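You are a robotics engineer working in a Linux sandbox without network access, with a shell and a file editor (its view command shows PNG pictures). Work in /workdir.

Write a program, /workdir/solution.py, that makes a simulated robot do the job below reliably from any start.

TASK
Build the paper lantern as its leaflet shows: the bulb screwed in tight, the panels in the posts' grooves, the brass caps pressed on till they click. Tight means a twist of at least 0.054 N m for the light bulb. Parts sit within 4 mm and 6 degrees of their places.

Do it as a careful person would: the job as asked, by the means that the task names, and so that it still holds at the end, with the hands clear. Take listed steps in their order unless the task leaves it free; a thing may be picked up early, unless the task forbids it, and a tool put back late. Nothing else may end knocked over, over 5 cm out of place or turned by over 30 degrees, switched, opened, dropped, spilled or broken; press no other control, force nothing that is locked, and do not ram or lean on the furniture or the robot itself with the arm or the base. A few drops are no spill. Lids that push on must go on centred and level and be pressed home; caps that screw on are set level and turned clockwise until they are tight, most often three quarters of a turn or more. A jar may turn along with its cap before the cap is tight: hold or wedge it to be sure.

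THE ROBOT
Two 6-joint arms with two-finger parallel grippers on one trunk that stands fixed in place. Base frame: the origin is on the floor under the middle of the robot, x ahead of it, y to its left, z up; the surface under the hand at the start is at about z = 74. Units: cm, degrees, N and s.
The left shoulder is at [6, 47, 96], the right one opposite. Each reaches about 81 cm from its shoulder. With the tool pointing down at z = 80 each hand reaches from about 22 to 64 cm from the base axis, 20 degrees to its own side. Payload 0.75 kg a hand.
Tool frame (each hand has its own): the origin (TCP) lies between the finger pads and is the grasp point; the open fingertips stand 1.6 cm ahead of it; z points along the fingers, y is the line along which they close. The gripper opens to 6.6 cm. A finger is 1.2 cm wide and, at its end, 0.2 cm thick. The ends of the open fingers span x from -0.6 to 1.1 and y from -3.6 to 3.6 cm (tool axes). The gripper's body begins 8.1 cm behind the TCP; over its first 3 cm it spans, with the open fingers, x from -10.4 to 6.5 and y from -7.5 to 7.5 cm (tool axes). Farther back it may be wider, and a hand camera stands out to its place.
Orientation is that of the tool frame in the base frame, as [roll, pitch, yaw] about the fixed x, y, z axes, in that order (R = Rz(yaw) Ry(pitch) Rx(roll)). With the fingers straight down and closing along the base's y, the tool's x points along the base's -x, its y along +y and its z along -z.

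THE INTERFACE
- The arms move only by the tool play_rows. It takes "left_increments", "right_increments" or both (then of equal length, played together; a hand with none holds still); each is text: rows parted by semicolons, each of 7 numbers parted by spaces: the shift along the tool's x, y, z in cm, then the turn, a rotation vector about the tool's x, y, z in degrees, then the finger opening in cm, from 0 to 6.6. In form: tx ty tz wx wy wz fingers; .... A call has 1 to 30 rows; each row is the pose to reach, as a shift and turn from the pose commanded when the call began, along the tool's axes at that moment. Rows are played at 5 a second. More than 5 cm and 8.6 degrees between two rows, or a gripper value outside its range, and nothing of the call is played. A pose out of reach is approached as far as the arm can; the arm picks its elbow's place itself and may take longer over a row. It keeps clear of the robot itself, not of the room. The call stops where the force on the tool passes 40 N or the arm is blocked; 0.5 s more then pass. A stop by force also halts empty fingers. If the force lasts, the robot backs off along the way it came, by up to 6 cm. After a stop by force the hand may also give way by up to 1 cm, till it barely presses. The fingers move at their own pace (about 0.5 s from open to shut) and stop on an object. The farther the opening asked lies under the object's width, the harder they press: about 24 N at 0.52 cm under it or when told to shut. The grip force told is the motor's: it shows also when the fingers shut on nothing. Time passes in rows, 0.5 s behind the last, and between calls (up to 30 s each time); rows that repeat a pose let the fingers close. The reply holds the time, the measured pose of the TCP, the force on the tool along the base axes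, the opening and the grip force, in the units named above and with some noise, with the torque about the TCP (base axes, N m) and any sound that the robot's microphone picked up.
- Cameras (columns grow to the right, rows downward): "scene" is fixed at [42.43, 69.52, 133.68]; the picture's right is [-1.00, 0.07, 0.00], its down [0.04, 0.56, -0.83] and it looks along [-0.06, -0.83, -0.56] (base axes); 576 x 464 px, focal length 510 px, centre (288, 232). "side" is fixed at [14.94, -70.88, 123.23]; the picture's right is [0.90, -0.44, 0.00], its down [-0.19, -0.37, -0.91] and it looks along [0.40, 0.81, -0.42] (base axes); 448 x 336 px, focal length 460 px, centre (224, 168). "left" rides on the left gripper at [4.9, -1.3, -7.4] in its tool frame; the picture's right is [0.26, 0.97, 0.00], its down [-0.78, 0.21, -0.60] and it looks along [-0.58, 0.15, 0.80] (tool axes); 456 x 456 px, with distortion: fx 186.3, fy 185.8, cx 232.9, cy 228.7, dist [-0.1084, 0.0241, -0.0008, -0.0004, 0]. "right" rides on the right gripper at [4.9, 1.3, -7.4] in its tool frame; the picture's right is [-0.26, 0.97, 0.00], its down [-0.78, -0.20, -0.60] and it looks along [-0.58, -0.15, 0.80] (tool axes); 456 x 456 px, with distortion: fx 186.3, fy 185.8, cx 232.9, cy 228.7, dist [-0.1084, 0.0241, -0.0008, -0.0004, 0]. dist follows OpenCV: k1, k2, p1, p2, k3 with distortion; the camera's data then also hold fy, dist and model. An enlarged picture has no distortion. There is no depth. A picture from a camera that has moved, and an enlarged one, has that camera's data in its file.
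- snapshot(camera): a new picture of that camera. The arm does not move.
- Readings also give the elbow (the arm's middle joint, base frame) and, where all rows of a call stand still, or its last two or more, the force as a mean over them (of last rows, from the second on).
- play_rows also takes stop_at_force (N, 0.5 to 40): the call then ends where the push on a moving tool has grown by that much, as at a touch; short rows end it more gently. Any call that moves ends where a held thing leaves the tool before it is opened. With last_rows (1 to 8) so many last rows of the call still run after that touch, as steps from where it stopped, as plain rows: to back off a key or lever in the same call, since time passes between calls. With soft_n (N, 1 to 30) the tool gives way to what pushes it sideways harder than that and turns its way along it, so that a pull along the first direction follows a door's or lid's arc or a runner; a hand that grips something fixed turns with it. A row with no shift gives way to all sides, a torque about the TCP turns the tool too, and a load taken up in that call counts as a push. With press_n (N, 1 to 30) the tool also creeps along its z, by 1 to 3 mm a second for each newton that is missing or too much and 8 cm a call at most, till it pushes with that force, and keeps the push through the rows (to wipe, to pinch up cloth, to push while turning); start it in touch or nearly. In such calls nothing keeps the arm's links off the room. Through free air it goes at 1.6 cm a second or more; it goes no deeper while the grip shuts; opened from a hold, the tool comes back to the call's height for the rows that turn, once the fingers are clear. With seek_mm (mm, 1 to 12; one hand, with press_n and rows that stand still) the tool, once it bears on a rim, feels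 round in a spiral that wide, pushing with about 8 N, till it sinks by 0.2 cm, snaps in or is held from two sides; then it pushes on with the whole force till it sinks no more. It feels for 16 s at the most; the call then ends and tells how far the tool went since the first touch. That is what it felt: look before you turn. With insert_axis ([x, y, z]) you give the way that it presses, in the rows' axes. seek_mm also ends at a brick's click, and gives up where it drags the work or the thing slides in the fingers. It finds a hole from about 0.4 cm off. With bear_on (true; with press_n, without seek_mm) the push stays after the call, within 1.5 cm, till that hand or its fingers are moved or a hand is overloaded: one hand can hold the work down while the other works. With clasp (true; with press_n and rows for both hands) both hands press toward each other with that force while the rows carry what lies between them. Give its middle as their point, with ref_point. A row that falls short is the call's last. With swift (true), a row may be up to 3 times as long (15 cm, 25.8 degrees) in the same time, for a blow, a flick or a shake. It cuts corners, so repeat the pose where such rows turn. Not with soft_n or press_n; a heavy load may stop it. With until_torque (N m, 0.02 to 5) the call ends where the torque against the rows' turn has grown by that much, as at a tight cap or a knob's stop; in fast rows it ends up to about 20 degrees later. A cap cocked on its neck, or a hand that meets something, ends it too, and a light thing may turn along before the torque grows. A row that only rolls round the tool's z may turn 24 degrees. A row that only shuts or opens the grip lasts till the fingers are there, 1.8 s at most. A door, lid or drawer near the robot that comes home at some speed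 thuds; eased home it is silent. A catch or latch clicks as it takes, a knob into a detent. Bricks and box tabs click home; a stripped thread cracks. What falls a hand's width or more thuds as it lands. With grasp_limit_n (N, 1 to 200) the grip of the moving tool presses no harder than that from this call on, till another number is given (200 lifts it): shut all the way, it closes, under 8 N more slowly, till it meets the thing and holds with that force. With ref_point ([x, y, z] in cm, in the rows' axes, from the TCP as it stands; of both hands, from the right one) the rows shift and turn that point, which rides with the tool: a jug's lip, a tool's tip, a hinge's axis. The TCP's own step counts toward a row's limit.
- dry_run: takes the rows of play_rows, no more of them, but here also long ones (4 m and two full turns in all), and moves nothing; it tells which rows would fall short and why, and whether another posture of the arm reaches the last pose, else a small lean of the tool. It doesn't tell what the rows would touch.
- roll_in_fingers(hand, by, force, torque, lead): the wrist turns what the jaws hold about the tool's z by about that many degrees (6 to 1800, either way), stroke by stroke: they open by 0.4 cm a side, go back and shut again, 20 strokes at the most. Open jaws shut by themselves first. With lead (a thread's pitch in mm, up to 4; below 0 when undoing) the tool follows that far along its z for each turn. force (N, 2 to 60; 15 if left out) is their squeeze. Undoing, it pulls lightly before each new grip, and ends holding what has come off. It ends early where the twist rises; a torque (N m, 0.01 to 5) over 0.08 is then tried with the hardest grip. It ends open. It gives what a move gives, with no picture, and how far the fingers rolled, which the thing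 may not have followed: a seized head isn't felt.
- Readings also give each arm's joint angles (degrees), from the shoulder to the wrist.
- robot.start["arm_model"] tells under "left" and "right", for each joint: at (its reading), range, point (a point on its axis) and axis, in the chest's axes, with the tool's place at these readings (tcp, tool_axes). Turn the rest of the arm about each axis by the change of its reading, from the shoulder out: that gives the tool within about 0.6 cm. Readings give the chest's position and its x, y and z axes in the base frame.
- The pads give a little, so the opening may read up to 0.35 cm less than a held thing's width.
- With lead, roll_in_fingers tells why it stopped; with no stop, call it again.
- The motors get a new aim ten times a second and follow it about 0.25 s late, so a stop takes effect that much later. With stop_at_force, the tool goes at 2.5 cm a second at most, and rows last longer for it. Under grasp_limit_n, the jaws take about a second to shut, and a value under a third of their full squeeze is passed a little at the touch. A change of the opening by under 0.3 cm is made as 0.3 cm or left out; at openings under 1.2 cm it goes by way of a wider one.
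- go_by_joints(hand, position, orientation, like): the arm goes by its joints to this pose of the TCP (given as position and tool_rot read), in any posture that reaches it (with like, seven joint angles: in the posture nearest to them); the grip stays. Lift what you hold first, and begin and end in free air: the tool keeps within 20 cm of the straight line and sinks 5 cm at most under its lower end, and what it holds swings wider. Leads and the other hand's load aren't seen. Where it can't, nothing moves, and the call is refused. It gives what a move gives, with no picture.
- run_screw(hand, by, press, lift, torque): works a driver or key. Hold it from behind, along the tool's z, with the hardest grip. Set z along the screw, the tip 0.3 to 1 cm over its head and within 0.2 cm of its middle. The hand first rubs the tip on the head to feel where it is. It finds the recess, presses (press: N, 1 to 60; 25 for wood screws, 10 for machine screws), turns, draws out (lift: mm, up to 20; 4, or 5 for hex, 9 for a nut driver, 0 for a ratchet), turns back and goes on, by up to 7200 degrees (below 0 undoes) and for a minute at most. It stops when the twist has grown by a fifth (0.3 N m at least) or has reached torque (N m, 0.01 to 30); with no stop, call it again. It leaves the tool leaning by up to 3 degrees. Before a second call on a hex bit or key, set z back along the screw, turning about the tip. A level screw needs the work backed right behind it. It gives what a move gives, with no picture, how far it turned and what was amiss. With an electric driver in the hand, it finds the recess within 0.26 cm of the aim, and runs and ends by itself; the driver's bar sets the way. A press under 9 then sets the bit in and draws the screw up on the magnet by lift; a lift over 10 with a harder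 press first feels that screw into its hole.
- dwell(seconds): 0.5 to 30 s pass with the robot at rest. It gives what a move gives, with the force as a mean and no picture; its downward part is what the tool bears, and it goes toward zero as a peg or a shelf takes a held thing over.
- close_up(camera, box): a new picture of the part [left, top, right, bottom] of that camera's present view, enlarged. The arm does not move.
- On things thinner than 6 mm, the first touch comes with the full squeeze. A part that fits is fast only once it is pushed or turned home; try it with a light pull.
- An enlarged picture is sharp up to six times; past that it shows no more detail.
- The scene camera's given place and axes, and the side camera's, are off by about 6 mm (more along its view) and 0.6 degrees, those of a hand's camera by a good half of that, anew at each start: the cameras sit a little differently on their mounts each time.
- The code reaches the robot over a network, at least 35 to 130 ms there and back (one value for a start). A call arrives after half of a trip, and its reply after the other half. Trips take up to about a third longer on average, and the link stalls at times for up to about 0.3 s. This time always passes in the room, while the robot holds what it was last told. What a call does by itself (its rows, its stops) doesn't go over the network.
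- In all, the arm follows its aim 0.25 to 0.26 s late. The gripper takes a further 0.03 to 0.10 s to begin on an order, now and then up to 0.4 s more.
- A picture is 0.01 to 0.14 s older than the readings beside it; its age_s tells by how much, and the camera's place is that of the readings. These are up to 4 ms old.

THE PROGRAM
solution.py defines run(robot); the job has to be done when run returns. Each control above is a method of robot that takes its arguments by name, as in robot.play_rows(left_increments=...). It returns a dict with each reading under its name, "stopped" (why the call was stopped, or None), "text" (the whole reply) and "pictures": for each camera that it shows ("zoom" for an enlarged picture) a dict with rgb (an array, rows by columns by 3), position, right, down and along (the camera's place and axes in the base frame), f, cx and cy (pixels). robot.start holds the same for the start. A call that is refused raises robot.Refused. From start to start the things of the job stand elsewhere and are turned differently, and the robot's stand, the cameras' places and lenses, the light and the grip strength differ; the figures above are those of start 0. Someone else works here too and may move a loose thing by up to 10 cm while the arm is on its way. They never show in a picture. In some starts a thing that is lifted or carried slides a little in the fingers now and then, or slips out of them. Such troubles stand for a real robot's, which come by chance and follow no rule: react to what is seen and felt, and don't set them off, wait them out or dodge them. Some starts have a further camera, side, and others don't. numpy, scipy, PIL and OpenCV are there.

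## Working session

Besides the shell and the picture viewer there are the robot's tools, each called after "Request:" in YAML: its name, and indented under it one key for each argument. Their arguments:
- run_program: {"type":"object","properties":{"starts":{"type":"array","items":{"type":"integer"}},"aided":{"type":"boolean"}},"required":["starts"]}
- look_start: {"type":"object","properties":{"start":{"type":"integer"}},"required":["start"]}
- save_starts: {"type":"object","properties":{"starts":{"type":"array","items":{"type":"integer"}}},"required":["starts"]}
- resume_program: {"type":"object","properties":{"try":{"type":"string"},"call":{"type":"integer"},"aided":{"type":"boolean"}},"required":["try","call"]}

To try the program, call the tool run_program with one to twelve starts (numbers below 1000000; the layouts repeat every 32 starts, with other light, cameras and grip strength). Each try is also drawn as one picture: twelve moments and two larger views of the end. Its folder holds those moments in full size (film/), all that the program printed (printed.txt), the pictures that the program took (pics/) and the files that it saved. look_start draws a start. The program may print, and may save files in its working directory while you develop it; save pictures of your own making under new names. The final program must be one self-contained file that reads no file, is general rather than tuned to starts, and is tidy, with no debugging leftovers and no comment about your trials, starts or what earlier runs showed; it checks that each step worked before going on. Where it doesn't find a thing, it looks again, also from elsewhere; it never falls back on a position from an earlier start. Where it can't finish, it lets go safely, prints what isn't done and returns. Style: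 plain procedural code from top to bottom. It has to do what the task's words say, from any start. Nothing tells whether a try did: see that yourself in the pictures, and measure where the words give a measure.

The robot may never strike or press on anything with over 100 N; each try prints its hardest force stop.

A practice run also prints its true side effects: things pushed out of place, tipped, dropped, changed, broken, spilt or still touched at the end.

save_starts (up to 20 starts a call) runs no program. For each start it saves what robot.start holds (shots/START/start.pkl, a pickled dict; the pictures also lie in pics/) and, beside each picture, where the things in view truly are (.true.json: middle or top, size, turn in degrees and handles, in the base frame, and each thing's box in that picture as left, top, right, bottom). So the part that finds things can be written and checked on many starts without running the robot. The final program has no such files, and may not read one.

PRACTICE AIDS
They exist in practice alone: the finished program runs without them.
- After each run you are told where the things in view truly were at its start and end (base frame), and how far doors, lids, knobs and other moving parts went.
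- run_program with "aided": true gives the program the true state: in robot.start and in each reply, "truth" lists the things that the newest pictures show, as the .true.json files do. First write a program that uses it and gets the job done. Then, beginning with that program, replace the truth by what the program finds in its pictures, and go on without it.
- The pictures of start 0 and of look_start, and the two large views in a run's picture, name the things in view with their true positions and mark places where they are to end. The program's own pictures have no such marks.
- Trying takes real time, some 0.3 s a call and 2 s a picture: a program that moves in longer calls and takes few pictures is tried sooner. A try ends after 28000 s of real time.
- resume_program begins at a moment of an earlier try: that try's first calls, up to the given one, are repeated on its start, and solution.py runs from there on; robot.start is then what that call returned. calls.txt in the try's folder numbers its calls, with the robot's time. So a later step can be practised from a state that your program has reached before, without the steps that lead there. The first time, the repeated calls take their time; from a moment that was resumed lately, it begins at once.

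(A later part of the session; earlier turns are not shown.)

```bash
cd /workdir && cat src/h_*.py
```

```text
# ---------------------------------------------------------------- ways to hold the parts
# A grip is a pose of the tool in the part's axes. A cap that is taken askew turns as the fingers
# shut, so each grip has a second pose for when it is held. Ease is the opposite of cost.

BACK, SPARE, LIFT = 4.5, 0.9, 4.5
LAST_RESORT = 15.0
SLANT = {"bulb": 0.55, "cap": 0.12}


def grip_set(kind, grips, cost, width, squeeze=200, held=None):
    body = [(grips, np.concatenate([body_boxes(hand) for hand in HANDS]))]
    keep = gaps(body, box_list([(np.eye(4), SHAPES[kind]["boxes"])])) > 0.7
    return {"taken": grips[keep], "held": (grips if held is None else held)[keep], "cost": cost[keep],
            "width": (width + 0 * cost)[keep], "squeeze": squeeze}


def base_grips():
    azimuth, lean = combinations(all_round(24), np.array([0, 15, 30, 45, 57]) * DEG)
    low_edge = FINGER_TIP * np.cos(lean) + 0.6 * np.sin(lean)
    grips = shift(0, 0, BASE_TOP + 0.4 + low_edge) @ tool_turn(azimuth, lean) @ shift(-0.3, 0, 0)
    grips[:, :2, 3] -= 0.5 * grips[:, :2, 2]
    return grip_set("base", grips, (lean / (35 * DEG)) ** 2, 3.15)


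def post_grips():
    height, azimuth, lean = combinations([8, 9.5, 11, 12.5, 14], all_round(4), np.arange(-60, 71, 10) * DEG)
    cost = ((height - 9) / 4) ** 2 + ((np.abs(lean) - 40 * DEG) / (30 * DEG)) ** 2 + 1.0 * (lean <= 0)
    return grip_set("post", shift(0, 0, height) @ tool_turn(azimuth, lean) @ shift(-0.3, 0, 0), cost, 1.6)


def panel_grips():
    along, azimuth, lean = combinations(np.arange(-3.75, 3.8, 0.75), all_round(2), np.arange(-70, 71, 10) * DEG)
    grips = turn_z(azimuth) @ shift(along, 0, PANEL_HEIGHT - 0.3) @ tool_turn(0, lean) @ shift(-0.3, 0, 0)
    return grip_set("panel", grips, (along / 3.5) ** 2 + (lean / (60 * DEG)) ** 2 + 0.5 * (lean < -20 * DEG), 0.5)


def frame_grips():
    azimuth, lean = combinations(all_round(2), np.arange(-30, 61, 10) * DEG)
    grips = shift(0, 0, HANDLE_TOP - 0.6) @ tool_turn(azimuth, lean) @ shift(-0.3, 0, 0)
    return grip_set("frame", grips, ((lean - 15 * DEG) / (35 * DEG)) ** 2, 1.22)


def round_grips(kind, heights, pulls, skews):
    """Grips all round a body of revolution; and, for one that lies, grips that are askew to it."""
    leans = np.arange(-130, 131, 10) * DEG
    sideways = all_round(24)[np.abs(np.sin(all_round(24))) < SLANT[kind]]
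    height, azimuth, lean, skew = np.c_[combinations(heights, all_round(24), leans, [0]),
                                        combinations(heights, sideways, leans, np.array(skews) * DEG)]
    width = 2 * np.interp(height + 0.5, *SHAPES[kind]["profile"].T[::-1]) + 2 * np.abs(skew)
    grips = tool_turn(azimuth, lean) @ shift(-0.3, 0, -np.interp(height, heights, pulls))
    return shift(0, 0, height), skew, grips, width


def cap_grips():
    middle, skew, grips, width = round_grips("cap", [1.3], [0.95], np.r_[-120:-14:15, 15:121:15])
    endways = np.abs(skew) > 50 * DEG
    return grip_set("cap", middle @ turn_x(skew) @ grips, (wrap(skew, np.pi / 2) / (20 * DEG)) ** 2 + 2 * endways,
                    np.where(endways, 2.7 + 0.4 * np.abs(np.cos(skew)), width),
                    held=middle @ turn_x(endways * np.sign(skew) * np.pi / 2) @ grips)


def bulb_grips():
    middle, skew, grips, width = round_grips("bulb", [1.0, 2.5, 3.9, 5.3], [0.9, 0.65, 0.45, 0.4], [-30, -15, 15, 30])
    cost = (skew / (15 * DEG)) ** 2 + ((middle[:, 2, 3] - 4.8) / 2.5) ** 2
    return grip_set("bulb", middle @ turn_x(skew) @ grips, cost, width, 12)


GRIPS = {"base": base_grips(), "post": post_grips(), "panel": panel_grips(), "frame": frame_grips(),
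         "cap": cap_grips(), "bulb": bulb_grips()}


def clearance(cell, hand, tools, opening, fixed):
    """The room that an arm has at these tool poses. The fingertips may come right down to the table."""
    base = shoulder(cell, hand)
    bodies = arm_bodies(hand, link_poses(base, posture(base, tools)), opening)
    lowered = np.concatenate([shift(0, 0, -0.8) @ fixed[0][:1], fixed[0][1:]]), fixed[1]
    return np.minimum(gaps(bodies[:-2], fixed, 2.0) - 0.5, gaps(bodies[-2:], lowered, 1.5))


def reach_ease(cell, hand, tools, rise, least_elbow):
    """How far from the limits of its joints an arm is at these tool poses, above them and behind them."""
    qs = posture(shoulder(cell, hand), np.array([tools, shift(0, 0, rise) @ tools, tools @ shift(0, 0, -BACK)]))
    bend = np.minimum(joint_room(qs), qs[..., 2] - least_elbow).min(0) / DEG
    lean = np.arccos(np.clip(-tools[..., 2, 2], -1, 1)) / DEG
    costs = (np.maximum(15 - bend, 0) / 8) ** 2 + (lean / 70) ** 4 + LAST_RESORT * ((bend < 1) | (lean > 78))
    return np.where((bend > -2) & (lean < 82), -costs, -np.inf)


def passing_room(cell, hand, name, tools, widths, rise, most):
    """The least room that an arm has as it comes to and leaves each of the first so many different tool poses."""
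    keys = (tools.reshape(-1, 16) @ np.sin(np.arange(1, 17) ** 2) + widths).round(10)
    _, first, same_as = np.unique(keys, return_index=True, return_inverse=True)
    fixed, free = room(cell, [name]), np.full(len(first), -1.0)
    free[np.argsort(first)[:most]] = 1.5
    for up, back in ((0, 0), (0, 0.5), (0, 1), (0.33, 0), (0.66, 0), (1, 0)):
        left = first[free > -0.3]
        if len(left):
            passing = shift(0, 0, up * rise) @ tools[left] @ shift(0, 0, -back * BACK)
            here = clearance(cell, hand, passing, widths[left] + SPARE * (up == 0), fixed)
            free[same_as[left]] = np.minimum(free[same_as[left]], here)
    return free[same_as]


def ease(cell, hand, name, places, state, before, rise=LIFT, most=1200):
    """For each place of a part and each grip, how easily a hand comes and goes there, added to an ease before.

    Only the most promising at each place are tried for room; with most = 0, what stands in the way is disregarded.
    """
    grips, widths = GRIPS[kind_of(name)][state], GRIPS[kind_of(name)]["width"]
    if holder_of(cell, name):
        grips, widths = inverse(cell["poses"][name])[None], np.array([cell["arms"][hand]["width"]])
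    result = np.zeros((len(places), len(grips))) + before
    slant, down = np.abs(places[:, 2, :3] @ grips[:, :3, 1].T), places[:, 2, :3] @ grips[:, :3, 2].T < -0.2
    level = slant < (0.6 if len(grips) == 1 else SLANT.get(kind_of(name), 0.12))
    place, grip = np.nonzero(np.isfinite(result) & down & level)
    batches = np.array_split(np.array([place, grip]), len(place) // 5000 + 1, axis=1)
    least_elbow = 25 * DEG if state == "taken" else 35 * DEG
    reach = np.concatenate([reach_ease(cell, hand, places[at] @ grips[by], rise, least_elbow) for at, by in batches])
    score = result[place, grip] + reach - (slant[place, grip] / 0.25) ** 2
    best = np.lexsort((-score, place))
    best = best[np.isfinite(score[best])]
    rank = np.arange(len(best)) - np.searchsorted(place[best], place[best])
    best = best[np.argsort(2 * np.log1p(rank) - score[best])][:30 * most or None]
    free = np.full(len(best), 1.5)
    if most:
        free = passing_room(cell, hand, name, places[place[best]] @ grips[grip[best]], widths[grip[best]], rise, most)
    best, free = best[free > -0.3], free[free > -0.3]
    result[:] = -np.inf
    result[place[best], grip[best]] = score[best] - (np.maximum(1.2 - free, 0) / 0.6) ** 2 - LAST_RESORT * (free < 0.1)
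    return result


def as_if_loose(cell, name):
    return dict(cell, parents={**cell["parents"], name: None})


def lift_for(cell, name):
    """How far a part has to be lifted to be free."""
    return RISE[kind_of(name)] if cell["parents"][name] == "base" else LIFT


def ease_of_taking(cell, hand, name):
    """For each grip, how easily a hand takes a part where it is. Grips like those tried before count less."""
    if holder_of(cell, name):
        return np.array([0 if holder_of(cell, name) == hand else -np.inf])
    grips, pose = GRIPS[kind_of(name)], pose_of(cell, name)
    repeats = sum(np.linalg.norm((pose @ grips["taken"] - tool) * (3, 3, 3, 1), axis=(1, 2)) < 2
                  for by, tool in cell["tried"] if by == hand and np.linalg.norm((tool - pose)[:3, 3]) < 15)
    return ease(cell, hand, name, pose[None], "taken", -grips["cost"] - 3 * repeats, lift_for(cell, name))[0]


def best_move(cell, name, places, costs=0, rise=LIFT):
    """The easiest way to carry a part to one of the places: its ease, the hand, the grip's and the place's index."""
    moves = []
    for hand in HANDS:
        before = ease_of_taking(cell, hand, name) - np.reshape(costs, (-1, 1))
        scores = ease(cell, hand, name, places, "held", before, rise)
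        place, grip = np.unravel_index(np.argmax(scores), scores.shape)
        moves.append((scores[place, grip], hand, grip, place))
    return max(moves, key=lambda move: move[0])


# ---------------------------------------------------------------- where the parts belong, in the base's axes

GROOVE_TOP = POST_TOP - BASE_TOP
OVER_PINS = GROOVE_TOP + 2.6
BULB_TIGHT, BULB_LEAD = 3.04, 0.28


def post_place(corner):
    """A post at a corner, its grooves facing its neighbours."""
    return shift(*PITCH * CORNERS[corner], HOLE_FLOOR) @ turn_z(np.pi + corner * np.pi / 2)


def panel_place(side, flip=0, along=0, across=0, height=0, swing=0, end=1):
    """A panel on a side. One of its ends is shifted toward its post and outward; the other swings out."""
    return (turn_z(side * np.pi / 2) @ shift(end * (PANEL_HALF + along), PITCH + across, BASE_TOP + height)
            @ turn_z(-end * swing) @ shift(-end * PANEL_HALF, 0, 0) @ turn_z(flip * np.pi))


# In the leaflet's order: for each seat of a kind, the poses at which a hand may let go of the part.
GOALS = {"bulb": [shift(0, 0, SOCKET_TOP - 0.9) @ turn_z(all_round(24))],
         "post": [post_place(corner)[None] for corner in range(4)],
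         "panel": [panel_place(side, np.arange(6) % 2, height=np.repeat([0, 2, 4], 2)) for side in range(4)],
         "frame": [shift(0, 0, POST_TOP) @ turn_z(all_round(4))],
         "cap": [shift(x, y, POST_TOP + PLATE) @ turn_z(all_round(24)) for x, y in PITCH * CORNERS]}
RISE = {"bulb": LIFT, "post": LIFT, "panel": OVER_PINS, "frame": LIFT, "cap": 3.0}


def seat(cell, local):
    """Carries a pose, or a stack of them, from the base's axes to the room's."""
    return pose_of(cell, "base") @ local


def drop_costs(goals):
    return goals[:, 2, 3] - goals[0, 2, 3]
```

```bash
cd /workdir && cat src/i_*.py src/l_*.py
```

```text
# ---------------------------------------------------------------- taking, carrying and letting go

WEIGHT = {"frame": 1.0, "base": 6.5}
RELAY_COST = 3.5
TABLE_EDGE = -8.0
RESTS = {"cap": np.r_[turn_z(all_round(12)) @ LYING["cap"], turn_z(all_round(12))],
         "bulb": turn_z(all_round(12)) @ LYING["bulb"], "frame": turn_z(all_round(12))}


def go_to(cell, hand, tool, **options):
    """Brings the tool to a pose through free air, with the other arm out of the way."""
    q = posture(shoulder(cell, hand), tool)
    make_room(cell, hand, [q])
    insist(travel(cell, hand, q, **options) or (
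        travel(cell, OTHER[hand], PARKED[OTHER[hand]]) and travel(cell, hand, q, **options)), "no free way")


def widest_opening(cell, hand, name, tool, width):
    """An opening that leaves the fingers as much room outside as inside."""
    spares = np.arange(SPARE, 2.3, 0.2)
    free = clearance(cell, hand, np.array([tool] * len(spares)), width + spares, room(cell, [name]))
    return min(6.6, width + spares[np.argmax(np.minimum(free + 0.1, spares / 2) + 0.05 * spares)])


def off_table(cell, hand, tool):
    """The least shift upward that keeps the fingertips off the table at a tool's pose."""
    gap = gaps(finger_bodies(tool[None], cell["arms"][hand]["width"]), box_list(GROUND[:1]))[0]
    return shift(0, 0, max(0.03 - gap, 0))


def reach_for(cell, hand, name, grip, width):
    """Looks at a part once more from close by and puts the open fingers round it."""
    planned = pose_of(cell, name) @ grip
    go_to(cell, hand, planned @ shift(0, 0, -BACK), opening=widest_opening(cell, hand, name, planned, width), hold=1)
    seen = sharpen(cell, name, hand, [grip[:3, 3]], 0.12, [name], rounds=3)[name]
    if seen == 0 or (not seen and cell["parents"][name] is None):
        lose(cell, name)
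    insist(seen, f"{name} is not where it was")
    tool = pose_of(cell, name) @ grip
    insist(np.linalg.norm(tool - planned) < 1.5, f"{name} has moved")
    tool = off_table(cell, hand, tool) @ tool
    make_room(cell, hand, [posture(shoulder(cell, hand), tool)])
    settle(cell, hand, tool @ shift(0, 0, -2.8), 0.25)
    settle(cell, hand, tool, 0.2, tries=2)
    insist(np.linalg.norm((pose_of(cell, hand) - tool)[:3, 3]) < 1, "the fingers have met something")
    if borne(cell, hand):
        cell["arms"][hand]["trim"] = np.zeros(6)
        go_straight(cell, hand, shift(0, 0, max((pose_of(cell, hand) - tool)[2, 3], 0) + 0.05) @ tool)


def shut_on(cell, hand, name, grip):
    """Shuts the fingers on the part between them, which is then taken to move with the hand."""
    holding = GRIPS[kind_of(name)]
    taken, held = holding["taken"][grip], holding["held"][grip]
    tool = pose_of(cell, name) @ taken
    set_fingers(cell, hand, 0, grasp_limit_n=holding["squeeze"])
    miss = to_twist(inverse(pose_of(cell, hand)) @ tool) * (1, 0, 1, 0, 1, 0)
    if cell["parents"][name] in (None, "racks"):
        cell["rested"][name] = cell["poses"][name], cell["parents"][name]
    set_frame(cell, name, from_twist(miss) @ inverse(held), doubt(0.01, 0.1), hand)
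    loosen(cell, name, slide_doubt(cell, name, 0.15, 2))
    if kind_of(name) in LYING:
        askew = max(abs(held[2, 1]), abs(taken[2, 1] - held[2, 1]))
        loosen(cell, name, doubt(0.03, (2, 2, 4 + 30 * askew * (askew < 0.7)), held))
    cell["arms"][hand].update(holds=name, lift=WEIGHT.get(name, 0))


def take_hold(cell, hand, name, grip):
    taken, width = (GRIPS[kind_of(name)][key][grip] for key in ("taken", "width"))
    cell["tried"] = cell["tried"][-3:] + [(hand, pose_of(cell, name) @ taken)]
    reach_for(cell, hand, name, taken, width)
    shut_on(cell, hand, name, grip)


def lift(cell, hand, rise):
    """Lifts what the hand has taken, and looks how it sits in the fingers."""
    go_straight(cell, hand, shift(0, 0, rise) @ pose_of(cell, hand), 1.2, hold=1)
    line_up(cell, hand, None, shape_of(cell["arms"][hand]["holds"])["boxes"][0], 0.25)


def pick_up(cell, hand, name, grip):
    rise = lift_for(cell, name)
    take_hold(cell, hand, name, grip)
    lift(cell, hand, rise)
    cell["tried"] = []


def let_go(cell, hand, pose, covariance, parent=None):
    """Opens the fingers and draws back. The part is taken to be at this pose."""
    arm = cell["arms"][hand]
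    name, tool = arm["holds"], pose_of(cell, hand)
    arm.update(holds=None, lift=0)
    set_frame(cell, name, pose, covariance, parent)
    set_fingers(cell, hand, widest_opening(cell, hand, name, tool, arm["width"] + 0.2))
    go_straight(cell, hand, tool @ shift(0, 0, -BACK))


def tool_for(cell, hand, place):
    """The tool's pose that brings the held part to a place."""
    return place @ inverse(cell["poses"][cell["arms"][hand]["holds"]])


def bring_over(cell, hand, place, rise=LIFT):
    go_to(cell, hand, tool_for(cell, hand, shift(0, 0, rise) @ place), hold=1)
    make_room(cell, hand, [posture(shoulder(cell, hand), tool_for(cell, hand, place))])


def hover(cell, hand, place, tolerance=0.2, tries=3):
    """Brings the held part to a place in free air."""
    name = cell["arms"][hand]["holds"]
    settle(cell, hand, tool_for(cell, hand, place), tolerance, cell["poses"][name][:3, 3], tries)
    insist(np.linalg.norm((pose_of(cell, name) - place)[:3, 3]) < 1.4, f"{name} does not get over its place")


def ease_in(cell, hand, *steps, pace=0.8):
    """Goes on through places of the held part, each with the force that it exerts if it is held up there."""
    return push(cell, hand, [(tool_for(cell, hand, place), force) for place, force in steps], pace)


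def line_up(cell, hand, onto, points, tolerance, others=(), afresh=False):
    """Looks at the held part, and at what it goes onto, till some points of it are known well against that.

    Where the cameras at hand do not suffice, the other hand comes to look. Afresh, what was seen before is
    doubted and that hand first looks from new places. A part that may lie anywhere can be put down unseen.
    """
    name = cell["arms"][hand]["holds"]
    axis = cell["poses"][name][:3, 2]
    loosen(cell, name, slide_doubt(cell, name, 0.15, 3))
    if onto:
        loosen(cell, "base", doubt((0.1, 0.1, 0), (0, 0, 0.7)))
    names = [onto] * bool(onto) + list(others) + [name]
    working = grown(arm_at(cell, hand, joints(cell, hand)), 5)
    if afresh:
        loosen(cell, name, slide_doubt(cell, name, 0.6, 8))
        for frame in [side + " shoulder" for side in HANDS] + fixed_cameras(cell):
            loosen(cell, frame, doubt(0.2, 0.1))
        sharpen(cell, name, onto, points, tolerance / 3, names, OTHER[hand], working, 3, cell["lenses"])
    seen = sharpen(cell, name, onto, points, tolerance, names)
    if onto and not seen[name]:
        seen.update(sharpen(cell, name, hand, points, tolerance, [name], rounds=2))
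    if not seen[name]:
        loosen(cell, name, slide_doubt(cell, name, 0.5, 20))
    if not seen[name] or seen.get(onto) == 0 or point_doubt(cell, onto, name, points) > 2 * tolerance:
        again = sharpen(cell, name, onto, points, tolerance, names, OTHER[hand], working, 3)
        if onto and seen[onto] == again[onto] == 0:
            lose(cell, "base")
        insist(not onto or "base" not in cell["lost"], "the base has moved")
        insist(seen[name] or again[name] or (not onto and kind_of(name) in RESTS), f"{name} is not seen in the hand")
    insist(cell["poses"][name][:3, 2] @ axis > 0.7, f"{name} lies the other way round in the hand")


def on_table(cell):
    return [name for name in parts(cell, "base", *RESTS) if cell["parents"][name] is None]


def lower_onto(cell, hand, place):
    """Brings the held part down on a free place."""
    name = cell["arms"][hand]["holds"]
    if not cell["lost"]:
        check_places(cell, [other for other in on_table(cell) if np.linalg.norm((pose_of(cell, other) - place)[:2, 3])
                            < 11 + sum(np.abs(shape_of(part)["boxes"][..., :2]).max() for part in (name, other))])
    others = box_list(GROUND[1:] + loose_bodies(cell, ["racks"] * (kind_of(name) not in RESTS)))
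    insist(gaps([(place[None], shape_of(name)["boxes"])], others)[0] > 0, f"the place for {name} is taken")
    bring_over(cell, hand, place)
    line_up(cell, hand, None, [(0, 0, 0)], 0.2)
    place = off_table(cell, hand, tool_for(cell, hand, place)) @ place
    hover(cell, hand, shift(0, 0, 1.2) @ place, 0.3)
    ease_in(cell, hand, (place, -(1 + cell["arms"][hand]["lift"]) * Z))


def put_down(cell, hand, place):
    name = cell["arms"][hand]["holds"]
    lower_onto(cell, hand, place)
    let_go(cell, hand, place, resting_doubt(name, place, 0.4, 6))
    sharpen(cell, name, hand, [(0, 0, 0)], 0.15, [name], rounds=2)


def regrip(cell, hand, grip, place):
    """Stands the held part on the table and shifts the fingers on it, opened so little that it cannot fall."""
    arm = cell["arms"][hand]
    name = arm["holds"]
    cell["regripped"].append(name)
    lower_onto(cell, hand, place)
    upright = levelled(pose_of(cell, name), place[2, 3])
    upright[:2, 3] += (pose_of(cell, hand)[:2, 3] - upright[:2, 3]) @ np.outer(*[pose_of(cell, hand)[:2, 1]] * 2)
    arm["holds"] = None
    set_frame(cell, name, upright, resting_doubt(name, upright, 0.2, 2))
    set_fingers(cell, hand, arm["width"] + 0.8)
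    go_straight(cell, hand, upright @ GRIPS[kind_of(name)]["taken"][grip], 0.8)
    shut_on(cell, hand, name, grip)
    lift(cell, hand, LIFT)


def table_spots(cell, step):
    """Points of the table before the leaflets that things may be put on."""
    return apply(pose_of(cell, "racks"), grid_points(np.arange(-5, 27, step), np.arange(-39, 9, step), [0]))


def resting_places(cell, name, margin, count):
    """Some poses at which a part may be put down from above, a margin away from everything else."""
    rests = RESTS.get(kind_of(name), turn_z(all_round(12)))
    places = (shift(*table_spots(cell, 1.5).T)[:, None] @ rests).reshape(-1, 4, 4)
    places = cell["random"].permutation(places)[:5 * count]
    fixed = box_list(cell["scenery"] + loose_bodies(cell, [name]) + cell["reserved"])
    way_down = [(shift(0, 0, up) @ places, shape_of(name)["boxes"]) for up in (0, 3)]
    return places[gaps(way_down, fixed, margin + 0.1) > margin][:count]


def onward_ease(cell, name, places, goals, worth, rise):
    """For each of the places, how easily a part gets from there to one of the goals, each of which has a worth."""
    loose, before, results = as_if_loose(cell, name), worth[:, None] - GRIPS[kind_of(name)]["cost"], []
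    for hand in HANDS:
        at_goal = ease(loose, hand, name, goals, "held", before, rise, 2000).max(0)
        results.append(ease(loose, hand, name, places, "taken", at_goal, most=3000).max(1))
    return np.max(results, 0) - RELAY_COST


def best_relay(cell, name, goals, later):
    """The best move to a place on the table, from where the part can go on to a goal in a later cell."""
    best, taking = (-np.inf, None, None, None), [ease_of_taking(cell, hand, name) for hand in HANDS]
    for margin, count, further in ((4, 300, 0), (2.5, 500, 0), (1.5, 800, 1), (1, 1200, 2)):
        enough = best[0] > np.max(taking) - (3 + further) * RELAY_COST or np.max(taking) == -np.inf
        places = [] if enough else resting_places(cell, name, margin, count)
        if len(places):
            putting = np.array([ease(cell, hand, name, places, "held", before, most=2000)
                                for hand, before in zip(HANDS, taking)])
            worth = onward_ease(later, name, places, goals, np.zeros(len(goals)), RISE[kind_of(name)])
            for _ in range(further):
                worth = np.maximum(worth, onward_ease(later, name, places, places, worth - RELAY_COST, LIFT))
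            near_edge = np.maximum(TABLE_EDGE + 11 - (inverse(pose_of(cell, "racks")) @ places)[:, 0, 3], 0)
            scores = putting + (worth - near_edge / 4)[:, None]
            hand, k, grip = np.unravel_index(np.argmax(scores), scores.shape)
            best = max(best, (scores[hand, k, grip], HANDS[hand], grip, places[k]), key=lambda move: move[0])
    return best


def best_regrip(cell, name, goals):
    """The best place on the table to stand a held post or panel on, and the grip near the present one to change to."""
    hand, grips, loose = holder_of(cell, name), GRIPS[kind_of(name)], as_if_loose(cell, name)
    change, places = cell["poses"][name] @ grips["taken"], resting_places(cell, name, 2.5, 400)
    near = (np.linalg.norm(change[:, :3, 3], axis=1) < 2.5) & (change[:, 1, 1] > 0.9)
    before = np.where(near, -grips["cost"], -np.inf) - drop_costs(goals)[:, None]
    at_goal = ease(loose, hand, name, goals, "held", before, RISE[kind_of(name)]).max(0)
    scores = ease(loose, hand, name, places, "taken", ease(cell, hand, name, places, "held", 0) + at_goal)
    k, grip = np.unravel_index(np.argmax(scores), scores.shape)
    return scores[k, grip] - 2 * RELAY_COST, hand, grip, places[k]


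def relay_guess(cell, names, goals):
    """For each part, seat and hand that takes the part, a guess at the ease by way of the table.

    It is harder where the hand has to change, which it cannot for a part that does not rest on the table.
    """
    loose, kind = as_if_loose(cell, names[0]), kind_of(names[0])
    taking = np.array([[ease_of_taking(cell, hand, name).max() for hand in HANDS] for name in names])
    setting = np.array([[ease(loose, hand, names[0], places, "held", -GRIPS[kind]["cost"], RISE[kind]).max()
                         for hand in HANDS] for places in goals])
    costs = (2 * RELAY_COST, 5 * RELAY_COST) if kind in RESTS else (LAST_RESORT + 2 * RELAY_COST, np.inf)
    return (taking[:, None, :, None] + setting[:, None] - np.where(np.eye(2), *costs)).max(3)


def room_at(cell, hand, goals):
    """For each goal of the held part, how much room the hand and its joints would have there."""
    tools = tool_for(cell, hand, goals)
    return np.minimum(clearance(cell, hand, tools, cell["arms"][hand]["width"], room(cell)),
                      10 * joint_room(posture(shoulder(cell, hand), tools)))


def fetch(cell, name, goals):
    """Takes a part so that it can be brought to one of the goals, if need be by way of a place on the table.

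    Gives the hand that has it and the goal's index.
    """
    kind = kind_of(name)
    for _ in range(10):
        locate_lost(cell)
        holder = holder_of(cell, name)
        score, hand, grip, goal = best_move(cell, name, goals, drop_costs(goals), RISE[kind])
        relay, passable = (-np.inf,), holder and room_at(cell, holder, goals).max() > -0.2
        if kind in RESTS and score < -1.5 * RELAY_COST:
            relay = best_relay(cell, name, goals, cell)
        elif holder and score < -LAST_RESORT and cell["regripped"].count(name) < (2 if passable else 8):
            relay = best_regrip(cell, name, goals)
        elif not holder and score < -LAST_RESORT:
            guess, taker = max(zip(relay_guess(cell, [name], [goals])[0, 0], HANDS))
            relay = guess, taker, np.argmax(ease_of_taking(cell, taker, name))
        if holder and relay[0] > score and kind in RESTS:
            put_down(cell, holder, relay[3])
        elif holder and relay[0] > score:
            regrip(cell, holder, *relay[2:])
        elif holder and score > -np.inf:
            return holder, goal
        elif holder:
            insist(passable, f"{name} is held so that it cannot be put anywhere")
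            return holder, np.argmax(room_at(cell, holder, goals))
        else:
            score, hand, grip = max((score, hand, grip), relay[:3], key=lambda move: move[0])
            insist(score > -np.inf, f"{name} is out of reach")
            pick_up(cell, hand, name, grip)
    raise RuntimeError(f"{name} cannot be brought to its place")


# ---------------------------------------------------------------- the job

SETTERS = {"bulb": set_bulb, "post": set_post, "panel": set_panel, "frame": set_top_frame, "cap": set_cap}
FASTENERS = {"bulb": screw_bulb, "cap": press_caps}


def park(cell):
    for hand in HANDS:
        travel(cell, hand, PARKED[hand], opening=None if cell["arms"][hand]["holds"] else 6.6)


def find(cell, names):
    missing = find_parts(cell, [name for name in names if name not in cell["poses"]])
    insist(not missing, " and ".join(missing) + " not found")


def survey(cell):
    """Finds the kit, and learns from the base where the hands and the cameras really are."""
    persist(cell, find, ["base"])
    for camera in fixed_cameras(cell):
        look(cell, camera, ["base"], round_about(corners_of(cell, "base"), 3))
    persist(cell, find, ["racks"])
    fill_racks(cell)
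    for hand in HANDS:
        persist(cell, calibrate, hand)
        travel(cell, hand, PARKED[hand])
    persist(cell, locate_racks)
    persist(cell, read_grooves)
    park(cell)
    persist(cell, check_places, ["base"])
    check_cameras(cell)
    persist(cell, find, KIT)


def easiest_order(cell, kind, names, seats):
    """The ease of fitting all these parts, and the part and the seat to begin with.

    Posts and panels that are fitted stand in the way of the next ones, so their order is thought through.
    Where it makes no odds, the posts that are far from the arms come first.
    """
    goals = [seat(cell, GOALS[kind][k]) for k in seats]
    moves = [[best_move(cell, name, places, drop_costs(places), RISE[kind]) for places in goals] for name in names]
    eases = np.array([[max(move[0], -HOPELESS) for move in row] for row in moves])
    if eases.min() < (0 if kind in RESTS else -LAST_RESORT) and len(seats) > 1:
        eases = np.maximum(eases, relay_guess(cell, names, goals).max(2))
    hopes = {}
    for order in itertools.permutations(range(len(seats))):
        for pair in enumerate(order):
            hopes[pair] = max(hopes.get(pair, -np.inf), eases[range(len(names)), order].sum())
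    best = (-np.inf,)
    for n, k in sorted(hopes, key=lambda pair: -10 * hopes[pair] - eases[pair] / 3 - (kind == "post") * np.linalg.norm(
            goals[pair[1]][0, :2, 3] - SHOULDER[moves[pair[0]][pair[1]][1]][:2, 3])):
        if kind in RESTS or len(seats) == 1:
            return hopes[n, k], names[n], seats[k]
        if hopes[n, k] > best[0] + 2:
            later = copy_of(cell)
            later["poses"][names[n]], later["parents"][names[n]] = GOALS[kind][seats[k]][0], "base"
            rest = easiest_order(later, kind, names[:n] + names[n + 1:], seats[:k] + seats[k + 1:])[0]
            best = max(best, (eases[n, k] + rest, names[n], seats[k]))
    return best


def open_seats(cell, kind):
    return [k for k in range(len(GOALS[kind])) if (kind, k) not in cell["fitted"]]


def next_pair(cell, kind):
    """Which part to fit next, and at which seat. A part that has left its place keeps its seat."""
    names = [name for name in KIT if kind_of(name) == kind and name not in cell["fitted"].values()]
    for name in names:
        if cell["parents"][name] not in (None, "racks"):
            return name, cell["bound for"]
    _, name, cell["bound for"] = easiest_order(cell, kind, names, open_seats(cell, kind))
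    return name, cell["bound for"]


def is_seated(cell, name, k):
    """Looks whether a part that has been let go of is at its seat. If it seems not to be, a hand looks again."""
    kind, parent, left_at = kind_of(name), cell["parents"][name], cell["poses"][name]
    for helper, tolerance in ((None, 0.1), (nearest_free_hand(cell, name), 0.04)):
        if helper:
            set_frame(cell, name, left_at, doubt(0.25, 2), parent)
        seen = sharpen(cell, name, parent, shape_of(name)["boxes"][0], tolerance, [parent, name], helper)[name]
        place = on_frame(cell, GOALS[kind][k][0]) if kind == "cap" else seat(cell, GOALS[kind][k][0])
        offset = inverse(place) @ pose_of(cell, name)
        aside, above = np.hypot(*offset[:2, 3]), abs(offset[2, 3])
        if seen and aside < (0.6 if kind in LYING else 0.4) and above < (0.6 if helper or kind in LYING else 0.3) and (
                offset[2, 2] > np.cos(10 * DEG)):
            return True
    if not seen:
        lose(cell, name)
    return False


def fit_next(cell, kind):
    locate_lost(cell)
    if kind == "frame" and not holder_of(cell, kind):
        make_way(cell)
    name, k = next_pair(cell, kind)
    SETTERS[kind](cell, name, k)
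    insist(is_seated(cell, name, k), f"{name} is not at its seat")
    cell["fitted"][kind, k] = name


def back_off(cell):
    """Opens empty hands and takes the hands out of close quarters."""
    for hand in HANDS:
        arm, tool = cell["arms"][hand], pose_of(cell, hand)
        if gaps(arm_at(cell, hand, joints(cell, hand)[None]), room(cell))[0] < 1:
            if not arm["holds"]:
                set_fingers(cell, hand, min(6.6, max(arm["opening"], arm["width"] + 1.2)))
            go_straight(cell, hand, shift(0, 0, 2) @ tool if arm["holds"] else tool @ shift(0, 0, -3))


def put_back(cell, kinds):
    """Puts a part of these kinds that a hand holds back where it came from."""
    for hand in HANDS:
        name = cell["arms"][hand]["holds"]
        if name and kind_of(name) in kinds:
            pose, parent = cell["rested"][name]
            put_down(cell, hand, pose_of(cell, parent) @ pose)


def persist(cell, step, *arguments):
    """Does a step, and begins it again where it meets trouble. Gives what the step gives."""
    for attempt in range(7):
        try:
            set_scenery(cell)
            right_panels(cell)
            if attempt:
                back_off(cell)
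            if attempt in (2, 4):
                put_back(cell, RESTS)
            if attempt in (3, 5):
                check_places(cell, on_table(cell))
            return step(cell, *arguments)
        except (RuntimeError, ValueError, cell["robot"].Refused) as trouble:
            print(f"Trouble: {trouble}.")
    raise RuntimeError("a step has failed again and again")


def fit_all(cell, kind):
    """Fits the parts of a kind, and makes the bulb and the caps fast. One that comes off is fitted again."""
    cell["snaps"] = 0
    for _ in range(len(GOALS[kind]) + 3):
        persist(cell, fit_next, kind)
        if kind in FASTENERS:
            persist(cell, FASTENERS[kind])
        if kind == "cap" and not open_seats(cell, kind):
            park(cell)
            if cell["snaps"] < len(GOALS[kind]):
                persist(cell, press_caps)
        if not open_seats(cell, kind):
            return
    raise RuntimeError(f"a {kind} keeps coming off")


def build(cell, done):
    for hand in HANDS:
        restate_aim(cell, hand)
    set_scenery(cell)
    park(cell)
    survey(cell)
    site = take_site(cell)
    for kind in GOALS:
        fit_all(cell, kind)
        done.append(kind)
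        if kind == "bulb":
            persist(cell, keep_site, site)


def run(robot):
    cell, done = start_cell(robot), []
    for stage, arguments in ((build, [done]), (put_back, [SHAPES]), (back_off, []), (park, [])):
        try:
            stage(cell, *arguments)
        except (RuntimeError, ValueError, LookupError, robot.Refused) as trouble:
            print(f"Stopped: {trouble}.")
    left = [kind for kind in GOALS if kind not in done]
    print("Not done: " + ", ".join(left) + "." if left else "The lantern is built.")
```

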